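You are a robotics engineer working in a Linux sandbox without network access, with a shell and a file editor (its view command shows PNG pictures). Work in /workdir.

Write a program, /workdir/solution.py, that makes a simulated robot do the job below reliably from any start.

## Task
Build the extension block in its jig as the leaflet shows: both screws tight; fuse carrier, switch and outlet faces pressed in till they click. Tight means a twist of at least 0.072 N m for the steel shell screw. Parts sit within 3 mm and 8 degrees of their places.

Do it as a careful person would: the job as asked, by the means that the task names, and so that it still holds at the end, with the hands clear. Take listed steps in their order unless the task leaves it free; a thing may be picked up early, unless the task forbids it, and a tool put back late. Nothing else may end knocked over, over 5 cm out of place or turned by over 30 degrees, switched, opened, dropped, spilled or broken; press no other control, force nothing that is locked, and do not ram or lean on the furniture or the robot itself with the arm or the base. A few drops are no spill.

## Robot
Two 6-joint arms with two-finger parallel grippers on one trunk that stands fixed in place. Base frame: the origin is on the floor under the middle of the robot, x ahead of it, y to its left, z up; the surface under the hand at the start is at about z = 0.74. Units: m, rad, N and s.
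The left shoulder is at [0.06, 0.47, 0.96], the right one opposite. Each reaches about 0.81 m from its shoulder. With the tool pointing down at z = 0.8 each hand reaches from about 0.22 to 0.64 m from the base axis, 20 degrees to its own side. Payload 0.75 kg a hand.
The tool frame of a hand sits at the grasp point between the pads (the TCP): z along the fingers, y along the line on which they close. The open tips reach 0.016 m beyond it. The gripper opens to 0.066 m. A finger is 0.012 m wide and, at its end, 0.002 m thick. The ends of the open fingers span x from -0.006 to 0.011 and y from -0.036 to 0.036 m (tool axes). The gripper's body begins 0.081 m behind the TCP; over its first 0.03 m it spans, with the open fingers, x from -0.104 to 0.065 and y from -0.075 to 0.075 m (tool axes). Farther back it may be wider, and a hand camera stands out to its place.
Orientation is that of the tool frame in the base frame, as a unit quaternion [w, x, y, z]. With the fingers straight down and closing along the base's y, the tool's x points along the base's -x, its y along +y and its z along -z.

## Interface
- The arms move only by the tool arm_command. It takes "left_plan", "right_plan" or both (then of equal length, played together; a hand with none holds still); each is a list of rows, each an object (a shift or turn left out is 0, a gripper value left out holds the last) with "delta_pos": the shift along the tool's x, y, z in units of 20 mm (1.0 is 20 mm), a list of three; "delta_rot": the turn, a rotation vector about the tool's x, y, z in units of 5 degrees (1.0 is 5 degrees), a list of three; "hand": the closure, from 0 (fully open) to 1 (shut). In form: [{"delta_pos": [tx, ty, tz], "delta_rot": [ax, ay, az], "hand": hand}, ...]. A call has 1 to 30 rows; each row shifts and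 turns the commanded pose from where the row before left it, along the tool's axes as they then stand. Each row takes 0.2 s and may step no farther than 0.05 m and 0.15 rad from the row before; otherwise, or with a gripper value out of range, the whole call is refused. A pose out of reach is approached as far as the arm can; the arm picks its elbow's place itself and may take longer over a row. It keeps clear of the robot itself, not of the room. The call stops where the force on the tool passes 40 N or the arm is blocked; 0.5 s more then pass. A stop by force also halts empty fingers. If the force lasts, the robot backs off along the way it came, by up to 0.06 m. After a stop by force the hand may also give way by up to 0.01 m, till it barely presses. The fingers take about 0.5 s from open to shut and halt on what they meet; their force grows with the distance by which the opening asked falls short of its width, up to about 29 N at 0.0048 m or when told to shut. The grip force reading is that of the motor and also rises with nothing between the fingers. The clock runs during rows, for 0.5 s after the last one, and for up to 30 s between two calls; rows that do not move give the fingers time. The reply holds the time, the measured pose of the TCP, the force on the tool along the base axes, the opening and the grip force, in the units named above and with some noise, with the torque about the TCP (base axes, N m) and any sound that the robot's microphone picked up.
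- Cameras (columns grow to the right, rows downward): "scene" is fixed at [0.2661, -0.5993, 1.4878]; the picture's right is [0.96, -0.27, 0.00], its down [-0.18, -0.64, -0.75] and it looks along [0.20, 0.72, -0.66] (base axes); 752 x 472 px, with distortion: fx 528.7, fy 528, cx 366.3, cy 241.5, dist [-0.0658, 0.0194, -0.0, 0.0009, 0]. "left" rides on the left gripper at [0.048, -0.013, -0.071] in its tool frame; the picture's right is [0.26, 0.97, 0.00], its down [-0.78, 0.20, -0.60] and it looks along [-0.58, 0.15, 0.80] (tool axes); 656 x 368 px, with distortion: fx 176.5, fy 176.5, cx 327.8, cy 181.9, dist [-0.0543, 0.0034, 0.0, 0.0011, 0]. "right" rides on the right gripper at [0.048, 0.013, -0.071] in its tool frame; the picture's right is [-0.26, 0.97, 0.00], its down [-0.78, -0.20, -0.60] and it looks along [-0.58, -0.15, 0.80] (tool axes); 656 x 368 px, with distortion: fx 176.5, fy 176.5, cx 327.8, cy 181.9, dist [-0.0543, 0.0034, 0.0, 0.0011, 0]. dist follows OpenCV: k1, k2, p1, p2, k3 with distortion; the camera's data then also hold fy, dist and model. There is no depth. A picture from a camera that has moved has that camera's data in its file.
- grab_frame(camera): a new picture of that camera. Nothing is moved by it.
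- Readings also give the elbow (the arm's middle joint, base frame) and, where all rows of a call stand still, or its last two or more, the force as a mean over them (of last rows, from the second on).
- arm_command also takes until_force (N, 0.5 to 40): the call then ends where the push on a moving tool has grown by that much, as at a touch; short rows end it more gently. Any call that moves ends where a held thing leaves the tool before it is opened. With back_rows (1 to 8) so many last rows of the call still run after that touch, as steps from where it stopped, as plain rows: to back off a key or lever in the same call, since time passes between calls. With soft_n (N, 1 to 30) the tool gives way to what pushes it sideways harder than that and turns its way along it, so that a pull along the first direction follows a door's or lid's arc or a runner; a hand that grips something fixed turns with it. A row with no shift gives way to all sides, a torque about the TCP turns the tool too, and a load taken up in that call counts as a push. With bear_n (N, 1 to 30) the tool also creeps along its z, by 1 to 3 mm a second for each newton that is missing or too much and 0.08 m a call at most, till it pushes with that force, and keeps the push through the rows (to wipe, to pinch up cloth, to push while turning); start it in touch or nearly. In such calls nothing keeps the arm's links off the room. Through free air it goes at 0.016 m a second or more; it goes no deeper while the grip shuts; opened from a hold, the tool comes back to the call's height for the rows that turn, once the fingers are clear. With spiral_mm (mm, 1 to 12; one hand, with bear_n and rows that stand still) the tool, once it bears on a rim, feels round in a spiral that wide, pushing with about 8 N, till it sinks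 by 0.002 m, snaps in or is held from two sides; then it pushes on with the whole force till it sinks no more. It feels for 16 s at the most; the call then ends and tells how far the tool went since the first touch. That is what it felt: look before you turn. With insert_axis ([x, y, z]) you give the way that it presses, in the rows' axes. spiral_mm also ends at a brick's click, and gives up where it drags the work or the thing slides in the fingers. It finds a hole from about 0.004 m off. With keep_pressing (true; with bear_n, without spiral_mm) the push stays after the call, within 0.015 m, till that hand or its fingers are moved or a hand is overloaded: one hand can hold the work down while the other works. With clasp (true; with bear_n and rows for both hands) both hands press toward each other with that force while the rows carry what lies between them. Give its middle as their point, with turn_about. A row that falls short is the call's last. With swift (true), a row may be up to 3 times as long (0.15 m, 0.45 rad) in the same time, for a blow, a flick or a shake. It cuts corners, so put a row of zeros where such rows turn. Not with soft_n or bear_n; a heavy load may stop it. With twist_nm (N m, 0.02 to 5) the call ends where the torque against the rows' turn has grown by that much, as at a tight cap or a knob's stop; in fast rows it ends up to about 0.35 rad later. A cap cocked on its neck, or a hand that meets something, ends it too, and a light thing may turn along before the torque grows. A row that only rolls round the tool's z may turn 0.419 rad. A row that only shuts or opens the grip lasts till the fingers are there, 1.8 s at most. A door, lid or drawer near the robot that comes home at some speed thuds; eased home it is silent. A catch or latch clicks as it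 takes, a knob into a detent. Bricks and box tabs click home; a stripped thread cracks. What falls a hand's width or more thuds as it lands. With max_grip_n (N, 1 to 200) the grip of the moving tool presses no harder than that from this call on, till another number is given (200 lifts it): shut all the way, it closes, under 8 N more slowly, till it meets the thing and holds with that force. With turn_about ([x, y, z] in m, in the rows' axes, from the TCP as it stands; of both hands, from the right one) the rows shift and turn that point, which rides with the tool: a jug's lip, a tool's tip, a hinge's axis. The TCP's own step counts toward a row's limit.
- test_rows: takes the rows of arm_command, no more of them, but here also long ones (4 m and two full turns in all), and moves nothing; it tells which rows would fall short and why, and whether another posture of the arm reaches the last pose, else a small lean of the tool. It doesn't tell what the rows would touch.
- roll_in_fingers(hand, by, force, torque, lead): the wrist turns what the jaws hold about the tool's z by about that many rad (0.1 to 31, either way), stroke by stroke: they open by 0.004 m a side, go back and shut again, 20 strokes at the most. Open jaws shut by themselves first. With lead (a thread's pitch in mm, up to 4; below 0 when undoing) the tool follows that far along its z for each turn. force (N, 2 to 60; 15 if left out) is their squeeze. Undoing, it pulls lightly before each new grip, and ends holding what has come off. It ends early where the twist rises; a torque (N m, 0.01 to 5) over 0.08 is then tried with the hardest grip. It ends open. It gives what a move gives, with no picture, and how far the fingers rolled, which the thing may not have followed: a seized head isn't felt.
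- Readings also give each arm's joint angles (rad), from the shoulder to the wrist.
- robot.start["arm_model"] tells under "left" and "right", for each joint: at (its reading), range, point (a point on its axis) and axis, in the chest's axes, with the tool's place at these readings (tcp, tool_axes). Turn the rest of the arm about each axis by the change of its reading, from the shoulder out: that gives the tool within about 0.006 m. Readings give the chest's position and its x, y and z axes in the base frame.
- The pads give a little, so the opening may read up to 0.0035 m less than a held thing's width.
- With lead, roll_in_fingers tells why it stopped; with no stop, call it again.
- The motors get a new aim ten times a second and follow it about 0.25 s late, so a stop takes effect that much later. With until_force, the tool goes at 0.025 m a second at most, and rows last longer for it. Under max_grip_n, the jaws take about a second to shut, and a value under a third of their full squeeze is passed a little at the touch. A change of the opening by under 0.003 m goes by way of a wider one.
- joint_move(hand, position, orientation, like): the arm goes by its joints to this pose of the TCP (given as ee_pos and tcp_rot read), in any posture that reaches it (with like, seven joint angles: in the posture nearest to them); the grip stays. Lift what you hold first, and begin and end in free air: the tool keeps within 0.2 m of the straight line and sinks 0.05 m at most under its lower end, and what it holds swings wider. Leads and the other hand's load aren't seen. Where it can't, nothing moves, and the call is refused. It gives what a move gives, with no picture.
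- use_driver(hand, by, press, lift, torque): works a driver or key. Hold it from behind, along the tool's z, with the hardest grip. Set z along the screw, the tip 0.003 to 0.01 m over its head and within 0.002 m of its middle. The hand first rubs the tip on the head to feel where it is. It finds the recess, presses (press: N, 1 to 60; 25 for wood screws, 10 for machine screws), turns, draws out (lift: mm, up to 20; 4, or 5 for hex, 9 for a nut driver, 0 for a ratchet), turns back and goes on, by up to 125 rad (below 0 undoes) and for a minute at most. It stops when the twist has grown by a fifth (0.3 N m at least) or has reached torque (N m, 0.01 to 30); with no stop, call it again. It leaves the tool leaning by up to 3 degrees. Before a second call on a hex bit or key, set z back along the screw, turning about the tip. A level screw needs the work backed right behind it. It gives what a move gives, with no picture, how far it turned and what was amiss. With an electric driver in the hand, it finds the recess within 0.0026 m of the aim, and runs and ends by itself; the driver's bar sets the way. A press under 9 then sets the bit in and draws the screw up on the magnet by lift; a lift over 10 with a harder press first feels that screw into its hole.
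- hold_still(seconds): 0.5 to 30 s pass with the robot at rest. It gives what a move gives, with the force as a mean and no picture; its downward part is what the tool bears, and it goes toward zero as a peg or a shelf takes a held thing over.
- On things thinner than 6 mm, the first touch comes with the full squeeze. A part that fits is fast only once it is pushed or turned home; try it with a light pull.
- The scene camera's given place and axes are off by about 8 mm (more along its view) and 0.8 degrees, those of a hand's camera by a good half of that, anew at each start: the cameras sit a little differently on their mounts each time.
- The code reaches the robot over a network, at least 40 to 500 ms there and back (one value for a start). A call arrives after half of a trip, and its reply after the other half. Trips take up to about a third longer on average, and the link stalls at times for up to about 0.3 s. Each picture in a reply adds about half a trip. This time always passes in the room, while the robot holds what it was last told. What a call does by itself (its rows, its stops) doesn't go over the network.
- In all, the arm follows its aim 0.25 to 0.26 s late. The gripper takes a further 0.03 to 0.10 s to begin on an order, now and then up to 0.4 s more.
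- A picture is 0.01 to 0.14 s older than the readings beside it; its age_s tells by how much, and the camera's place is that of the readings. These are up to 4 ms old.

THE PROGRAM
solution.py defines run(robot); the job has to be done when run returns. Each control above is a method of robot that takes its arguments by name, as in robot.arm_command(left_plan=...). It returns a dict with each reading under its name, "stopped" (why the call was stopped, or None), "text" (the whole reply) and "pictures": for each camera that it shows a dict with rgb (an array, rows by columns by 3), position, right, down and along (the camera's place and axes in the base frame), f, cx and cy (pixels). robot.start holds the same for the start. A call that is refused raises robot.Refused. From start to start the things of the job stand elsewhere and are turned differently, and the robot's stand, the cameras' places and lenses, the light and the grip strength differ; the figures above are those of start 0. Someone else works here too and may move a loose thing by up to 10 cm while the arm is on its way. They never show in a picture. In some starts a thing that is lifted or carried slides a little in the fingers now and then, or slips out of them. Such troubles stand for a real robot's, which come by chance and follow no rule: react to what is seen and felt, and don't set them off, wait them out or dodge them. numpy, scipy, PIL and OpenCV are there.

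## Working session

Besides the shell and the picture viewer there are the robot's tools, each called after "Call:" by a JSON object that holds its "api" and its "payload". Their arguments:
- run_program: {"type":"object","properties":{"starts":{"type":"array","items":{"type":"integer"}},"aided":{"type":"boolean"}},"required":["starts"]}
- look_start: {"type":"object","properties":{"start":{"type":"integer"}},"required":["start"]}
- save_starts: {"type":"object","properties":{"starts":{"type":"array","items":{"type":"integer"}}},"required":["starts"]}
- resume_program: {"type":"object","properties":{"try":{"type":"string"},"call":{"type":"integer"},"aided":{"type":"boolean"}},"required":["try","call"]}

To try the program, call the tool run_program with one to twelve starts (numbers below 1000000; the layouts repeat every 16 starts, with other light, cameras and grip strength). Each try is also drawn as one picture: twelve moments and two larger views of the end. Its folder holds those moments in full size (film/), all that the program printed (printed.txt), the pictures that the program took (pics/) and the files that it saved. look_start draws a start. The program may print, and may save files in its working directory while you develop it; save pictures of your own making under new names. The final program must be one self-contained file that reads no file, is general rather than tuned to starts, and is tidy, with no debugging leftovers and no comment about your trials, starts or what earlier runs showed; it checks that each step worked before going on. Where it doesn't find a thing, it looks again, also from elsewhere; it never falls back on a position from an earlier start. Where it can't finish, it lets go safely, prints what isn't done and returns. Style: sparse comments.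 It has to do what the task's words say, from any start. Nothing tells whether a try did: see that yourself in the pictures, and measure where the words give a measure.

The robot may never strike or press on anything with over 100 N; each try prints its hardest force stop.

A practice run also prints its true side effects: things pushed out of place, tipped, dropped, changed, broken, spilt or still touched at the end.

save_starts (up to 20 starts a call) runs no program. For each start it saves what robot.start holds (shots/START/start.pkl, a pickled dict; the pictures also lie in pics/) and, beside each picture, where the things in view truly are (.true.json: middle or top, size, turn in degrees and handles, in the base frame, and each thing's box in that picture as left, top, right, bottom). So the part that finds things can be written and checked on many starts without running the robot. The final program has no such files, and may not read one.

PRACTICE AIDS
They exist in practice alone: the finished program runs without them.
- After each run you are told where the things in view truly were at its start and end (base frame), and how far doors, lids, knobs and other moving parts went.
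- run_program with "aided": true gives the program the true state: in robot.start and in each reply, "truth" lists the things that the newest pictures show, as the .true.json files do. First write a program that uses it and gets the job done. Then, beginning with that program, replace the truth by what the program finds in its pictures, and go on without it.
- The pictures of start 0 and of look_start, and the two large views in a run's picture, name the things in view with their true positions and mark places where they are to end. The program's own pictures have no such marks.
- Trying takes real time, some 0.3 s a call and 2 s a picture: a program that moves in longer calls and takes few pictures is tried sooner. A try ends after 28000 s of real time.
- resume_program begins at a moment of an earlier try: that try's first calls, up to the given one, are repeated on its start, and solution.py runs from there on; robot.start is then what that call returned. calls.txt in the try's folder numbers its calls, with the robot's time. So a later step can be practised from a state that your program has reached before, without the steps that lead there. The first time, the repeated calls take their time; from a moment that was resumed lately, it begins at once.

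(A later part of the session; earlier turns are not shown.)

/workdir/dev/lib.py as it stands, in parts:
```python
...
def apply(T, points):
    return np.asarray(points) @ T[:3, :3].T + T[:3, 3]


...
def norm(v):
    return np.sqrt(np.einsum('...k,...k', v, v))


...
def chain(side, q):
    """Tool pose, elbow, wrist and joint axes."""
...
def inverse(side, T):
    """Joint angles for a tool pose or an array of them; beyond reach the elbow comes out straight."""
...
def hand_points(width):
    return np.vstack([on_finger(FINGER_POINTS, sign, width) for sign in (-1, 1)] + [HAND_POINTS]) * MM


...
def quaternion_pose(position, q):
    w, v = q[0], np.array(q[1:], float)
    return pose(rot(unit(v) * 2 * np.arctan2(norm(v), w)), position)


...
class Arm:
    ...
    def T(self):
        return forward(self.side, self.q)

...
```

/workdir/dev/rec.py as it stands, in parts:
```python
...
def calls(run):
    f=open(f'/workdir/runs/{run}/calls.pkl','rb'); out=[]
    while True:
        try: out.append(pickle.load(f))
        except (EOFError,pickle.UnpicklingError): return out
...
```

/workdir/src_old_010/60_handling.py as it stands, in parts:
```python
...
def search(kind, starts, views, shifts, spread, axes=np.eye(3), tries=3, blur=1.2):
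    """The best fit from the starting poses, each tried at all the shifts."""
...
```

```bash
cd /workdir; awk -F'[][ ]' '$2>=160 && $2<=900' runs/030_start25/log.txt | grep -E "screw|TROUBLE|SKIP|width" | cut -c1-150 | head -90
```

```text
[177 378s c46] pick screw left cost 0.32 0.0 tilt 0.01 q [-0.969  0.964  0.996 -0.     1.182  0.061]
[183 394s c46]   refit screw 0.26 0.08 0.01 [-1.   0.8 -0.  -0.1 -0.   1.7] err [-217.  151.  -12.] tilt 0/0 yaw 122/170.0
[183 394s c46] TROUBLE the screw is not where it was
[190 407s c46]   find screw None None
[202 430s c51]   find screw (0.71, 0.41, 0.21) err [-196.  408.   -7.] tilt 81/0 yaw 94/170.0
[208 442s c52]   find screw (0.74, 0.41, 0.25) err [-196.  409.   -6.] tilt 82/0 yaw -93/170.0
[214 455s c53]   find screw None None
[225 477s c53]   width 18.6 [-0.5  2.1 -5.1 10.5  3.   2.8]
[253 526s c54] review screw 0.51 err [-1. -0. -0.] tilt 0/0 yaw 17/170.0
[253 526s c54] review screw 0.15 err [-196.  409.   -6.] tilt 82/0 yaw 87/170.0
[330 653s c56]   width 2.9 [-0.7 -0.  -0.8  2.1  1.5  7.8]
[363 706s c57]   width 2.8 [-0.7 -0.7  0.7 -4.5  4.1  4.3]
[401 765s c58]   width 24.7 [ 0.2  0.8 -0.3 -3.2 -0.9 -2.2]
[429 812s c58]   width 26.9 [-2.   1.3  0.   4.5 11.3 -4.5]
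[459 860s c59]   width 17.1 [ 1.   0.5 -0.3 -5.   4.5 -7.5]
[492 912s c60]   width 54.8 [-0.7 -0.2 -0.6  0.2 -0.3 12.1]
[515 944s c61] plan screw 3.61
[515 944s c61] pick screw left cost 3.61 1.85 tilt 44.03 q [-1.074  0.684  1.859  0.386  1.308  0.311]
[519 950s c61]   refit screw 0.59 0.52 0.11 [ -0.6   0.6   0.    7.9  -6.1 -65.8] err [-198.  409.   -6.] tilt 82/0 yaw 86/170.0
[519 950s c61] TROUBLE the screw is not where it was
[527 967s c62]   find screw (0.71, 0.42, 0.2) err [-196.  409.   -6.] tilt 81/0 yaw -86/170.0
[534 987s c63]   find screw (0.72, 0.41, 0.24) err [-196.  410.   -7.] tilt 82/0 yaw -87/170.0
[547 1015s c68]   find screw None None
[547 1015s c68] plan screw 3.92
[547 1015s c68] pick screw right cost 3.92 1.07 tilt 37.48 q [ 0.929  0.696  1.657 -0.96   0.747  1.872]
[552 1026s c68]   refit screw 0.93 0.36 0.58 [ 1.3 -0.2  0.1  0.2  0.  -7.8] err [-0. -1. -0.] tilt 0/0 yaw 17/170.0
[557 1032s c68]   width 7.9 [ 0.9  0.8  0.3  0.3 -0.3  5.6]
[572 1055s c68] IN screw [-0.7, -0.8, -11.4, -0.3] true z -11 c [0, 0, -11] t 0
[578 1062s c69] DONE screw true [-100.   -0.   29.] yaw -27 tilt 0 z [19, 39] 0.83 0.36 0.43 [ 0.3 -0.7 -0.2  1.4 -0.3 -0. ]
[578 1062s c69] SEATED screw true [-100.   -0.   29.] yaw -27 tilt 0 z [19, 39] True
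[578 1062s c69] CHECKPOINT screw
[578 1062s c69] plan screw 4.36
[578 1062s c69] pick screw left cost 4.36 1.59 tilt 36.52 q [-1.01   0.613  1.92   0.32   1.199  0.307]
[583 1072s c69]   refit screw 0.57 0.49 0.13 [-0.4  3.8 -0.1 -2.3  0.2 29. ] err [-155.  135.  -26.] tilt 81/0 yaw 95/-117.0
[583 1072s c69] TROUBLE the screw is not where it was
[591 1092s c70]   find screw (0.68, 0.38, 0.21) err [-155.  130.  -26.] tilt 82/0 yaw -91/-117.0
[598 1106s c71]   find screw (0.67, 0.38, 0.21) err [-155.  130.  -26.] tilt 81/0 yaw -90/-117.0
[611 1139s c75]   find screw None None
[611 1139s c75]   find screw None None
[611 1139s c75] plan screw 4.46
[611 1139s c75] pick screw left cost 4.46 1.69 tilt 36.49 q [-1.029  0.608  1.932  0.343  1.185  0.326]
[616 1150s c76]   refit screw 0.6 0.51 0.13 [-0.3 -0.1  0.2 -0.9  4.9 52.9] err [-155.  130.  -26.] tilt 81/0 yaw 91/-117.0
[622 1157s c76]   width 0.1 [-1.7  0.5  0.6 12.4 -3.  -3.9]
[622 1157s c76] TROUBLE the screw is not held as it should be
[632 1184s c77]   find screw (0.72, 0.42, 0.22) err [-154.  120.  -26.] tilt 81/0 yaw 86/-117.0
[638 1198s c78]   find screw (0.68, 0.38, 0.21) err [-154.  114.  -26.] tilt 81/0 yaw -87/-117.0
[652 1231s c82]   find screw None None
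[660 1258s c83]   find screw None None
[660 1258s c83] plan screw 4.46
[660 1258s c83] pick screw left cost 4.46 1.68 tilt 36.45 q [-1.032  0.641  1.857  0.304  1.235  0.307]
[665 1268s c83]   refit screw 0.54 0.43 0.16 [-0.5 -0.8  0.2 14.7  1.7  9.4] err [-154.  113.  -26.] tilt 82/0 yaw 93/-117.0
[665 1268s c83] TROUBLE the screw is not where it was
[672 1284s c84]   find screw (0.69, 0.37, 0.24) err [-155.  119.  -26.] tilt 81/0 yaw 89/-117.0
[679 1301s c85]   find screw (0.73, 0.41, 0.24) err [-155.  114.  -26.] tilt 82/0 yaw 91/-117.0
[692 1330s c88]   find screw None None
[700 1356s c90]   find screw None None
[706 1369s c90] review screw 0.2 err [-155.  114.  -26.] tilt 82/0 yaw -89/-117.0
[706 1369s c90] plan screw 6.39
[706 1369s c91] pick screw left cost 5.23 3.92 tilt 36.5 q [-0.35   0.358  2.605 -1.68   0.596 -0.301]
[711 1380s c91]   refit screw 0.67 0.53 0.2 [-0.6  0.3 -0.   4.3 -4.  38.7] err [-156.  115.  -26.] tilt 81/0 yaw -89/-117.0
[717 1388s c91]   width 0.0 [ -0.5  -2.1   0.9   4.9   2.5 -12.4]
[717 1388s c91] TROUBLE the screw is not held as it should be
[727 1410s c92]   find screw (0.65, 0.36, 0.2) err [-153.  102.  -26.] tilt 82/0 yaw -86/-117.0
[734 1424s c93]   find screw (0.64, 0.34, 0.21) err [-153.  107.  -26.] tilt 81/0 yaw -87/-117.0
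[749 1465s c97]   find screw None None
[755 1480s c98]   find screw (0.24, 0.18, 0.06) err [-186.  -47.   29.] tilt 35/81 yaw -57/103.0
[793 1560s c106]   find screw (0.84, 0.41, 0.39) err [-1.  1.  1.] tilt 81/81 yaw -18/103.0
[799 1570s c108]   find screw (0.78, 0.38, 0.36) err [-1.  0.  1.] tilt 81/81 yaw -17/103.0
[799 1570s c108] plan screw inf
[799 1570s c109] pick screw right cost 7.56 0.84 tilt 16.03 q [ 0.518  0.915  1.17  -0.301  0.933 -1.938]
[803 1580s c109]   refit screw 0.77 0.44 0.46 [  0.5  -0.7  -0.5 -14.1 -44.6  -0.4] err [-0. -0.  0.] tilt 79/81 yaw 163/103.0
[808 1586s c109]   width 8.0 [ 0.4 -0.5 -0.8  0.9  1.3 -3.7]
[822 1603s c110] set down screw [  37.895 -111.445    2.077] [ 0.8  3.2 -0.1 12.8 -2.3 -1.5] 89
[832 1625s c111]   find screw (0.71, 0.29, 0.39) err [0. 0. 1.] tilt 81/81 yaw -57/67.0
[838 1637s c112]   find screw (0.74, 0.29, 0.43) err [0. 0. 1.] tilt 81/81 yaw -54/67.0
[844 1649s c116] plan screw 3.97
[844 1649s c116] pick screw right cost 3.97 1.45 tilt 36.39 q [0.829 0.814 1.473 0.836 0.897 1.231]
[849 1665s c116]   refit screw 0.76 0.36 0.58 [  0.5   0.9  -0.   -9.6  -5.8 -11.4] err [1. 1. 1.] tilt 81/81 yaw 125/67.0
[855 1673s c116]   width 8.1 [-1.8  0.8 -0.7  6.8 17.6 15.7]
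[879 1717s c116] IN screw [2.3, -1.4, -10.8, -0.1] true z -11 c [-1, -1, -11] t 0
[884 1724s c116] SKIPPED fit screw Skip() 
```

```bash
cd /workdir/dev; cat > z7.py <<'E'
from show import *
for run,cs in ('030_start38',(141,200,203)),('030_start45',(115,144,147)):
    L=calls(run)
    for c in cs:
        r=L[c][2]; q=np.array(r['right_joint angles'])[[0,1,3,4,5,6]]; T=quaternion_pose(r['right_ee_pos'],r['right_tcp_rot']); q2=inverse('right',T); _,e,w,_=chain('right',q2)
        print(c,q,q2.round(2),'tip',T[:3,3].round(3),'x',T[:3,0].round(2),'z',T[:3,2].round(2),'wrist',w.round(3),'elbow',e.round(3),'minx',apply(T,hand_points(.04)).min(0).round(3))
    print([l for l in r['text'].split('\n') if 'reach' in l])
E
python3 z7.py; cd ..; grep -h "meet the robot" runs/0[0-2]*/log.txt | wc -l; grep -h "DONE screw" runs/0[0-2]*/log.txt | grep -v "z \[19, 39\]" | cut -c1-140 | head -20
```

```text
141 [ 0.951  0.26   2.449 -2.016  0.473 -0.583] [ 0.95  0.26  2.45 -2.01  0.47 -0.59] tip [ 0.342 -0.216  0.818] x [0.69 0.22 0.69] z [ 0.66  0.21 -0.73] wrist [ 0.211 -0.257  0.962] elbow [ 0.138 -0.36   1.235] minx [ 0.183 -0.301  0.805]
200 [ 0.944  0.269  2.457 -2.025  0.482 -0.576] [ 0.94  0.27  2.46 -2.02  0.48 -0.58] tip [ 0.343 -0.222  0.813] x [0.69 0.22 0.68] z [ 0.66  0.2  -0.73] wrist [ 0.212 -0.261  0.959] elbow [ 0.141 -0.359  1.233] minx [ 0.183 -0.306  0.8  ]
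203 [ 0.969  0.201  2.464 -1.871  0.433 -0.782] [ 0.97  0.2   2.46 -1.87  0.43 -0.79] tip [ 0.33  -0.218  0.826] x [0.69 0.29 0.66] z [ 0.63  0.21 -0.75] wrist [ 0.205 -0.259  0.976] elbow [ 0.127 -0.373  1.242] minx [ 0.173 -0.304  0.812]
["right hand out of reach, approached as far as the arm can: row 1 (row 1: the arm would meet the robot's body; short by 0.011 m and 0.017 rad)"]
115 [ 1.063  0.396  2.229 -1.396  0.576 -0.864] [ 1.06  0.4   2.23 -1.39  0.57 -0.86] tip [ 0.341 -0.186  0.798] x [0.78 0.02 0.63] z [ 0.63  0.03 -0.78] wrist [ 0.215 -0.192  0.953] elbow [ 0.143 -0.321  1.214] minx [ 0.181 -0.251  0.785]
144 [ 1.059  0.398  2.234 -1.4    0.579 -0.84 ] [ 1.06  0.4   2.24 -1.4   0.58 -0.84] tip [ 0.341 -0.189  0.796] x [ 0.78 -0.    0.63] z [ 0.63  0.02 -0.78] wrist [ 0.215 -0.193  0.951] elbow [ 0.144 -0.321  1.213] minx [ 0.181 -0.253  0.783]
147 [ 1.066  0.335  2.236 -1.304  0.59  -0.969] [ 1.07  0.33  2.24 -1.3   0.59 -0.97] tip [ 0.338 -0.188  0.816] x [0.78 0.02 0.63] z [ 0.63  0.03 -0.78] wrist [ 0.213 -0.193  0.971] elbow [ 0.135 -0.335  1.224] minx [ 0.178 -0.253  0.802]
["right hand out of reach, approached as far as the arm can: row 1 (row 1: the arm would meet the robot's body; short by 0.009 m and 0.017 rad)"]
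0
[120 1367s c15] DONE screw true [-93.   1.  33.] yaw 242 tilt 81 z [26, 40] 0.21 0.18 [-0.3  0.8  0.3 -0.4 -0.5 -0. ] []
[721 1628s c193] DONE screw true [-127.   -4.    7.] yaw -77 tilt 104 z [-1, 15] 0.55 0.18 0.3 [-0.2 -0.1 -0.   0.2 -0.3 -0.2]
[1194 2969s c308] DONE screw true [79. -1. 24.] yaw 140 tilt 0 z [14, 34] 0.88 0.42 0.42 [-1.  -1.2 -0.7  1.  -1.   0.2]
[498 900s c52] DONE screw true [-106.   -0.   33.] yaw 59 tilt 79 z [25, 40] 0.6 0.31 0.17 [-0.8  0.7 -0.8 -0.7  0.5  0.5]
[527 1107s c46] DONE screw true [-100.    1.   33.] yaw 258 tilt 81 z [26, 41] 0.67 0.35 0.21 [ 0.3  0.1  0.  -0.9 -0.5 -0.2]
[642 1372s c60] DONE screw true [-112.    2.   24.] yaw 197 tilt 0 z [14, 34] 0.53 0.27 0.13 [-0.  -0.4  0.3  0.7 -0.2  0.3]
```

```bash
cd /workdir; python3 - <<'E'
import re,glob,numpy as np
rows=[]
for f in sorted(glob.glob('runs/02[1-9]*/log.txt')+glob.glob('runs/030*/log.txt')):
    for l in open(f):
        m=re.search(r'find screw \(([-\d.]+), ([-\d.]+), ([-\d.]+)\) err \[(.*?)\] tilt (\d+)/(\d+)',l)
        if m:
            e=np.array(m[4].split(),float); rows.append((np.linalg.norm(e[:2])<6,int(m[6])>40,float(m[1]),float(m[2]),float(m[3]),f[5:16],int(m[5])))
for good,lying in (1,0),(1,1),(0,None):
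    print(good,lying,sorted([r[2:5] for r in rows if r[0]==good and (lying is None or r[1]==lying)],key=lambda r:r[2] if good else -r[2])[:26])
E
for s in 16 18 19 21 25 26 27 30 33 38 45; do awk -F'[][ ]' '$2<=110' runs/030_start$s/log.txt | grep -E "(stock|find) screw" | sed "s/^/$s /" | cut -c1-120; done
```

```text
1 0 [(0.79, 0.36, 0.38), (0.8, 0.49, 0.4), (0.59, 0.16, 0.42), (0.84, 0.36, 0.43), (0.99, 0.52, 0.44), (0.83, 0.34, 0.46), (0.63, 0.18, 0.46), (0.71, 0.23, 0.46), (0.92, 0.41, 0.47), (0.68, 0.18, 0.47), (0.69, 0.19, 0.48), (0.61, 0.18, 0.48), (0.81, 0.3, 0.48), (0.87, 0.36, 0.49), (0.72, 0.29, 0.49), (0.98, 0.46, 0.5), (0.97, 0.45, 0.5), (0.78, 0.26, 0.5), (0.76, 0.24, 0.5), (0.73, 0.29, 0.51), (0.77, 0.24, 0.51), (0.78, 0.25, 0.51), (0.84, 0.39, 0.52), (0.87, 0.49, 0.52), (0.81, 0.28, 0.52), (0.92, 0.38, 0.53)]
1 1 [(1.08, 0.82, 0.18), (0.55, 0.19, 0.3), (0.61, 0.21, 0.33), (0.71, 0.33, 0.33), (0.77, 0.37, 0.36), (0.78, 0.38, 0.36), (0.79, 0.38, 0.37), (0.77, 0.36, 0.38), (0.7, 0.28, 0.38), (0.8, 0.38, 0.39), (0.84, 0.41, 0.39), (0.71, 0.29, 0.39), (0.78, 0.33, 0.42), (0.74, 0.29, 0.43), (0.6, 0.31, 0.44), (0.86, 0.38, 0.47), (0.79, 0.31, 0.47), (0.84, 0.35, 0.49), (0.69, 0.34, 0.53), (1.09, 0.52, 0.6), (1.1, 0.5, 0.63)]
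0 None [(1.21, 0.56, 0.69), (1.38, 0.76, 0.67), (0.69, 0.28, 0.55), (0.72, 0.2, 0.5), (0.71, 0.18, 0.5), (0.71, 0.2, 0.48), (0.65, 0.14, 0.48), (0.87, 0.39, 0.47), (0.71, 0.22, 0.45), (0.64, 0.16, 0.45), (0.61, 0.17, 0.45), (0.8, 0.34, 0.44), (0.69, 0.27, 0.39), (0.56, 0.12, 0.39), (0.73, 0.32, 0.37), (0.56, 0.31, 0.36), (0.91, 0.5, 0.35), (0.72, 0.34, 0.31), (0.53, 0.17, 0.3), (0.51, 0.16, 0.28), (0.52, 0.18, 0.28), (0.5, 0.16, 0.27), (0.39, 0.07, 0.26), (0.74, 0.41, 0.25), (0.72, 0.41, 0.24), (0.69, 0.37, 0.24)]
16 [38 100s c43] stock screw (1.04, True) err [ 0.  0. -0.] tilt 0/0 yaw 123/-52.0
16 [38 100s c43] stock screw (0.85, True) err [ 1. -0. -1.] tilt 0/0 yaw -73/16.0
16 [96 299s c56]   find screw (0.86, 0.31, 0.55) err [ 1.  1. -0.] tilt 0/0 yaw 16/16.0
18 [35 74s c21] stock screw (0.86, True) err [ 1. -1. -0.] tilt 0/0 yaw -162/-58.0
18 [35 74s c21] stock screw (0.82, True) err [ 1.  1. -0.] tilt 0/0 yaw 1/-73.0
18 [55 133s c27]   find screw (0.91, 0.3, 0.62) err [ 1.  0. -1.] tilt 0/0 yaw -2/-58.0
18 [63 163s c29]   find screw (1.01, 0.47, 0.54) err [-1.  1. -0.] tilt 0/0 yaw 16/-73.0
19 [34 71s c21] stock screw (1.07, True) err [ 0. -0. -0.] tilt 0/0 yaw -76/163.0
19 [34 71s c21] stock screw (1.05, True) err [ 0.  0. -0.] tilt 0/0 yaw -0/67.0
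21 [35 78s c22] stock screw (0.98, True) err [ 1. -0. -0.] tilt 0/0 yaw 105/-41.0
21 [35 78s c22] stock screw (0.98, True) err [ 0.  0. -0.] tilt 0/0 yaw -158/-117.0
25 [35 77s c26] stock screw (0.96, True) err [-1. -0. -0.] tilt 0/0 yaw 17/170.0
25 [35 77s c26] stock screw (0.53, True) err [-216.  150.  -12.] tilt 0/0 yaw 122/170.0
25 [44 126s c27]   find screw None None
25 [87 220s c39]   find screw (0.48, 0.25, 0.11) err [-243.   82.  -19.] tilt 81/0 yaw -88/170.0
25 [94 235s c40]   find screw (0.44, 0.22, 0.11) err [-259.   96.  -18.] tilt 81/0 yaw -178/170.0
25 [100 249s c41]   find screw (0.48, 0.23, 0.11) err [-259.   70.  -12.] tilt 0/0 yaw 0/170.0
26 [35 84s c25] stock screw (1.15, True) err [-0. -0. -0.] tilt 0/0 yaw 0/-20.0
26 [35 84s c25] stock screw (1.01, True) err [ 1.  0. -0.] tilt 0/0 yaw -163/-128.0
27 [35 81s c32] stock screw (1.11, True) err [ 0.  1. -0.] tilt 0/0 yaw 3/108.0
27 [35 81s c32] stock screw (0.92, True) err [ 0.  0. -0.] tilt 0/0 yaw 16/-41.0
30 [34 85s c26] stock screw (1.09, True) err [ 0. -0. -0.] tilt 0/0 yaw 128/12.0
30 [34 85s c26] stock screw (0.97, True) err [-0.  1. -0.] tilt 0/0 yaw -169/-38.0
33 [37 87s c23] stock screw (0.91, True) err [ 1. -0. -0.] tilt 0/0 yaw 13/-161.0
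33 [37 87s c23] stock screw (0.87, True) err [ 166. -140.   -0.] tilt 0/0 yaw -151/-161.0
33 [52 151s c25]   find screw (0.96, 0.41, 0.54) err [ 0.  1. -0.] tilt 0/0 yaw 14/178.0
38 [35 77s c30] stock screw (1.05, True) err [1. 0. 0.] tilt 0/0 yaw 124/105.0
38 [35 77s c30] stock screw (1.03, True) err [-0. -0. -0.] tilt 0/0 yaw -0/-172.0
45 [35 77s c28] stock screw (0.97, True) err [ 265. -172.   -0.] tilt 0/0 yaw 14/87.0
45 [35 77s c28] stock screw (0.94, True) err [ 1.  0. -1.] tilt 0/0 yaw 1/87.0
```

```bash
cd /workdir; awk -F'[][ ]' '$2>=110 && $2<=945' runs/030_start27/log.txt | grep -E "screw|TROUBLE" | cut -c1-140 | head -50;  awk -F'[][ ]' '$2>=560 && $2<=700' runs/030_start21/log.txt | grep -vE "look|lower" | cut -c1-150 | head -64
```

```text
[112 255s c40] pick screw left cost 0.27 0.0 tilt 0.03 q [-0.762  0.765  1.349 -0.     1.028  2.119]
[118 272s c41]   refit screw 1.14 0.45 0.75 [ 1.2  0.5 -0.  -0.1  0.1 -6.1] err [ 1.  1. -0.] tilt 0/0 yaw 15/-41.0
[137 302s c41] set down screw [-150.  -45.    0.] [ 0.4  0.4 -0.1 -0.8 -6.9 -0.1] 1
[231 447s c44] review screw 0.66 err [ 0.  1. -0.] tilt 0/0 yaw 3/108.0
[231 447s c44] review screw 0.48 err [-0. -3. -0.] tilt 0/0 yaw -90/-147.0
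[576 1077s c56] TROUBLE the cord sleeve does not go in
[601 1105s c56] TROUBLE the cord sleeve is not held as it should be
[724 1288s c62] plan screw 0.15
[724 1288s c62] pick screw left cost 0.15 0.0 tilt 0.0 q [-0.727  0.52   1.831  0.     0.791 -2.288]
[729 1302s c63]   refit screw 0.83 0.32 0.5 [-0.1  4.2 -0.  -0.   0.2 -2.7] err [ 2.  1. -0.] tilt 0/0 yaw -90/-147.0
[751 1335s c63] IN screw [-0.2, 0.2, -11.6, 0.0] true z -11 c [0, 1, -11] t 0
[757 1342s c63] DONE screw true [-100.    1.   29.] yaw -88 tilt 0 z [19, 39] 0.63 0.14 0.45 [-0.2  0.1  0.  -0.2 -0.2  0.1]
[764 1362s c64]   find screw (0.78, 0.26, 0.5) err [-1. -1.  1.] tilt 0/0 yaw 126/-178.0
[771 1379s c65]   find screw (0.77, 0.24, 0.51) err [-1. -1.  0.] tilt 0/0 yaw 148/-178.0
[771 1379s c65] SEATED screw true [-100.    1.   29.] yaw -88 tilt 0 z [19, 39] True
[771 1379s c65] CHECKPOINT screw
[771 1379s c65] plan screw 0.39
[771 1379s c65] pick screw right cost 0.39 0.0 tilt 0.04 q [ 0.605  0.796  1.288 -0.     1.058  2.137]
[776 1390s c66]   refit screw 0.39 0.19 0.04 [ 4.7 -0.8 -0.  -0.  -0.1  4.1] err [-134.    1.   12.] tilt 0/131 yaw 3/67.0
[776 1390s c66] TROUBLE the screw is not where it was
[784 1407s c66]   find screw (0.31, 0.16, 0.03) err [-133.    0.    1.] tilt 180/131 yaw 172/67.0
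[796 1433s c71]   find screw (0.69, 0.34, 0.53) err [-2. -1.  3.] tilt 137/131 yaw -131/67.0
[803 1447s c72]   find screw (0.6, 0.31, 0.44) err [-3. -1.  2.] tilt 135/131 yaw -58/67.0
[833 1510s c80]   find screw None None
[833 1510s c80] plan screw inf
[833 1510s c80] pick screw right cost 10.33 0.55 tilt 22.6 q [ 0.565  1.076  0.869 -0.325  0.92  -2.257]
[838 1530s c81]   refit screw 0.76 0.44 0.5 [  1.3  -2.2  -0.2  15.3  10.6 182.2] err [-1. -1.  2.] tilt 136/131 yaw 1/67.0
[856 1559s c81] set down screw [  21.416 -117.542   16.882] [ 0.5  1.8  2.3  6.8 -6.5 -4.6] 129
[859 1564s c81] plan screw inf
[859 1564s c81] pick screw left cost 11.27 0.24 tilt 0.1 q [-1.086  0.756  1.415  0.     0.973  0.129]
[864 1575s c82]   refit screw 0.43 0.21 0.34 [ -0.8  -1.8   0.1   7.5 -14.2 -27.1] err [-1.  3.  7.] tilt 135/81 yaw 110/-168.0
[864 1575s c82] TROUBLE the screw is not where it was
[872 1592s c83]   find screw (0.84, 0.35, 0.49) err [ 0. -0.  1.] tilt 81/81 yaw 104/-168.0
[879 1609s c84]   find screw (0.79, 0.31, 0.47) err [-0. -0. -0.] tilt 82/81 yaw 102/-168.0
[879 1609s c84] plan screw inf
[879 1609s c85] pick screw right cost 8.25 0.24 tilt 0.96 q [ 1.139  0.939  1.047  0.011  1.142 -0.634]
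[884 1623s c86]   refit screw 0.7 0.38 0.45 [ 0.3  0.5 -0.2 12.5 -1.7 31.5] err [-0.  0. -0.] tilt 81/81 yaw -78/-168.0
[904 1650s c86] set down screw [241.885 -24.407   2.077] [-0.2  0.4 -3.4  1.4 -0.6 -1.3] 82
[907 1654s c86] plan screw 4.0
[907 1654s c86] pick screw right cost 4.0 1.48 tilt 36.54 q [0.563 1.038 1.005 0.222 1.699 0.336]
[911 1658s c86]   refit screw 0.9 0.52 0.54 [ -0.9   2.7  -0.3   6.7  -9.1 -41.4] err [-2. -0.  0.] tilt 81/81 yaw -169/102.0
[935 1698s c86] IN screw [0.3, 2.4, -11.2, -0.1] true z -11 c [0, 0, -11] t 0
[941 1706s c86] DONE screw true [79. -0. 29.] yaw -45 tilt 0 z [19, 39] 0.94 0.4 0.53 [ 0.1  0.2  0.2 -0.4 -0.8 -0.2]
[941 1706s c86] SEATED screw true [79. -0. 29.] yaw -45 tilt 0 z [19, 39] True
[941 1706s c86] CHECKPOINT screw
[563 954s c36]   refit screw 0.93 0.35 0.58 [-0.7  0.7  0.   0.3  0.2 -2.8] err [ 1. -0. -0.] tilt 0/0 yaw -90/-48.0
[568 960s c36]   at [-0.  -0.2  0.3 -6.9  0.1 -3.1]
[569 962s c36]   width 7.6 [ 0.1  0.3 -0.1 -4.4 -1.5  2.4]
[574 971s c36] CHECKPOINT carried
[577 976s c36]    peck [4.3, -2.5, 11.0, 0.0] -> [5.4, -2.7, 8.5, 0.0] miss [0.8, -0.2, -1.2, 0.0] -906.64 true z 7 c [5, -5, 8] t 4
[578 978s c36]    peck [4.3, -2.5, 9.0, 0.0] -> [4.2, -3.2, 7.1, 0.1] miss [0.8, -0.7, -2.2, 0.1] -906.15 true z 6 c [4, -6, 6] t 4
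[579 981s c36]    peck [4.3, -2.5, 2.0, 0.0] -> [3.7, -2.3, 2.2, 0.1] miss [0.3, -0.5, -2.2, 0.1] -906.1 true z 1 c [3, -5, 1] t 3
[582 983s c36]    felt [-1.4 -0.  -0. ]
[582 983s c36]    landed [1.7, -2.2, 0.8, -0.0] true z 0 c [2, -5, 0] t 5
[583 983s c37]   seats [ 0.5 -0.6] at [2.3, -2.7, 0.0, 0.1] true z 0 c [2, -5, 0] t 5
[584 986s c37]    peck [0.3, -0.7, -3.0, 0.0] -> [0.5, -0.4, 0.1, -0.0] miss [0.5, -0.3, -2.2, 0.1] -904.91 true z -1 c [1, -3, 0] t 7
[585 989s c37]    peck [0.5, -1.3, -3.0, 0.0] -> [-2.4, -1.1, -0.7, -0.1] miss [-1.5, -0.2, -2.2, 0.0] -905.43 true z -1 c [-1, -4, 0] t 16
[586 991s c37]    peck [0.5, -1.3, -3.0, -0.1] -> [2.4, -0.8, -0.8, -0.1] miss [-0.2, 0.2, -2.2, -0.0] -906.91 true z -1 c [4, -3, 0] t 18
[587 994s c37]    peck [0.5, -1.3, -3.0, -0.2] -> [2.5, 0.1, -1.5, -0.4] miss [1.2, 1.1, -2.2, -0.2] -906.97 true z -2 c [4, -3, 0] t 26
[588 995s c37]    sink 0 [0.6, 1.1, -2.5, -0.4] true z -2 c [3, -3, -1] t 32
[589 996s c37]    sink 0 [-2.0, 1.9, -3.5, -0.4] true z -3 c [1, -2, -1] t 40
[589 996s c37] TROUBLE the screw does not go in
[605 1019s c37]    felt [-1.8 -1.1 -1.7 -3.  -0.2 -0.6]
[605 1019s c37] set down screw [   0. -105.    0.] [ 0.4  2.3 -4.7  6.  -3.4  2.5] 42
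[608 1023s c37]    err [3. 1. 7.] tilt 0/81 yaw -90/-33.0
[608 1023s c37] plan screw 0.39
[608 1023s c37] pick screw right cost 0.39 0.02 tilt 0.0 q [1.116 1.016 0.845 0.    1.28  2.152]
[613 1034s c37]   refit screw 0.75 0.3 0.41 [ 1.7  4.4 -0.   0.  -0.5  5.7] err [4. 6. 7.] tilt 0/81 yaw -90/-33.0
[618 1040s c37]   at [-0.1 -1.  -0.2 -0.2  4.1 -0.6]
[619 1042s c37]   width 0.0 [ 0.3 -1.  -0.2 -5.6  2.4 -1.9]
[619 1042s c37] TROUBLE the screw is not held as it should be
[630 1070s c38]   find screw (1.1, 0.5, 0.63) err [ 1. -0.  1.] tilt 82/81 yaw 60/-33.0
[630 1070s c38] plan screw 4.2
[630 1070s c38] pick screw left cost 4.2 1.42 tilt 36.55 q [-0.764  0.701  1.716 -0.939  0.796 -1.116]
[635 1085s c38]   refit screw 1.0 0.53 0.68 [  0.    0.2  -0.4  25.  -15.4   2.9] err [1. 0. 1.] tilt 80/81 yaw -120/-33.0
[639 1090s c39]   at [0.1 0.4 0.9 0.5 0.1 2. ]
[640 1092s c39]    >> arm_command stopped in row 5 (left hand): the held thing left the tool; the commanded pose is now the measured one stopped in ro
[640 1092s c39]   width 0.0 [  4.8  -1.2   3.2  -9.6 -10.8  12.2]
[640 1092s c39] TROUBLE the screw is not held as it should be
[649 1107s c39]   find screw (1.09, 0.52, 0.6) err [ 1. -0.  1.] tilt 81/81 yaw 68/-24.0
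[655 1118s c40] review outlet face 0.67 err [-5.  0. -0.] tilt 0/0 yaw -90/-91.0
[655 1118s c40] review outlet face 0.78 err [ 2. -3. -0.] tilt 0/0 yaw -137/-137.0
[655 1118s c40] review outlet face 0.64 err [-5.  0. -0.] tilt 0/0 yaw -90/90.0
[655 1118s c40] review screw 0.63 err [ 1. -0.  1.] tilt 81/81 yaw -112/-24.0
[655 1118s c40] plan screw 4.19
[655 1118s c40] pick screw left cost 4.19 1.42 tilt 36.5 q [-0.785  0.677  1.77  -1.024  0.691 -1.169]
[659 1125s c40]   refit screw 1.03 0.57 0.67 [ -0.1   0.5  -0.4  36.  -13.7  -2.6] err [0. 0. 1.] tilt 79/81 yaw -112/-24.0
[664 1131s c40]   at [-1.2  0.8 -1.   3.8 -4.5  0.1]
[665 1133s c40]   width 7.7 [-1.5  0.8 -1.1  5.6 -2.6  2.3]
[671 1148s c40] CHECKPOINT carried
[672 1150s c40]    peck [5.0, 0.0, 11.0, 0.0] -> [5.0, -1.4, 9.5, -0.0] miss [-0.0, -1.1, -0.8, -0.0] -716.49 true z 8 c [5, -3, 8] t 4
[673 1153s c40]    peck [5.0, 0.0, 9.0, 0.0] -> [5.7, 1.2, 7.8, -0.2] miss [0.5, -0.2, -1.4, -0.2] -716.19 true z 6 c [5, -1, 6] t 4
[674 1156s c40]    peck [5.0, 0.0, 2.0, 0.0] -> [4.4, -2.9, 4.0, -0.2] miss [0.1, -2.2, -1.4, -0.3] -716.02 true z 2 c [5, -4, 2] t 4
[675 1158s c40]    peck [5.0, 0.0, 2.0, 0.0] -> [4.5, 0.8, 3.4, 0.3] miss [-0.3, -1.7, -1.4, -0.2] -716.0 true z 2 c [4, -1, 2] t 3
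[678 1161s c40]    felt [-1.6 -0.1  0.1]
[678 1161s c40]    landed [3.9, 0.2, 1.8, 0.4] true z 0 c [3, -2, 0] t 3
[679 1161s c40]   seats [0.3 0.4] at [4.8, 0.5, 0.0, 0.5] true z 0 c [3, -2, 0] t 3
[680 1164s c40]    peck [0.2, 0.1, -3.0, 0.0] -> [-0.3, 0.2, -0.2, -0.2] miss [-0.6, -1.7, -1.4, -0.3] -715.17 true z 0 c [-1, -2, 0] t 2
[681 1166s c40]    peck [0.4, -0.1, -3.0, -0.0] -> [0.4, -0.8, 1.8, 0.2] miss [-0.6, -2.2, -1.4, -0.2] -714.81 true z 2 c [-1, -3, 2] t 2
[682 1169s c40]    peck [5.0, 0.0, 11.0, 0.0] -> [5.0, -1.0, 10.6, -0.3] miss [-0.0, -0.8, -0.2, -0.2] -715.21 true z 10 c [4, -2, 11] t 4
[683 1171s c41]    peck [5.0, 0.0, 9.0, 0.0] -> [5.3, 0.6, 8.4, 0.2] miss [0.2, -0.4, -0.5, -0.1] -714.95 true z 8 c [4, -1, 9] t 4
[684 1174s c41]    peck [5.0, 0.0, 2.0, 0.0] -> [5.2, 0.1, 1.6, -0.2] miss [0.4, -0.3, -0.5, -0.2] -715.62 true z 1 c [4, -1, 2] t 4
[687 1176s c41]    felt [-1.7 -0.  -0.1]
[687 1176s c41]    landed [4.4, -0.9, -0.2, -0.1] true z 0 c [3, -3, 0] t 3
[688 1176s c41]   seats [0.5 0.5] at [4.5, -1.2, -0.0, -0.1] true z 0 c [3, -3, 0] t 3
[689 1179s c41]    peck [0.5, 0.4, -3.0, 0.0] -> [0.7, 0.9, -2.3, -0.1] miss [0.6, 0.0, -0.5, -0.3] -712.75 true z -3 c [0, 0, -2] t 3
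[690 1180s c41]    sink 0 [0.7, 1.1, -7.6, -0.1] true z -8 c [0, 0, -7] t 3
[691 1182s c41]    sink 0 [0.8, 1.4, -11.6, -0.1] true z -11 c [0, 0, -11] t 0
[691 1182s c41] IN screw [0.8, 1.4, -11.6, -0.1] true z -11 c [0, 0, -11] t 0
```

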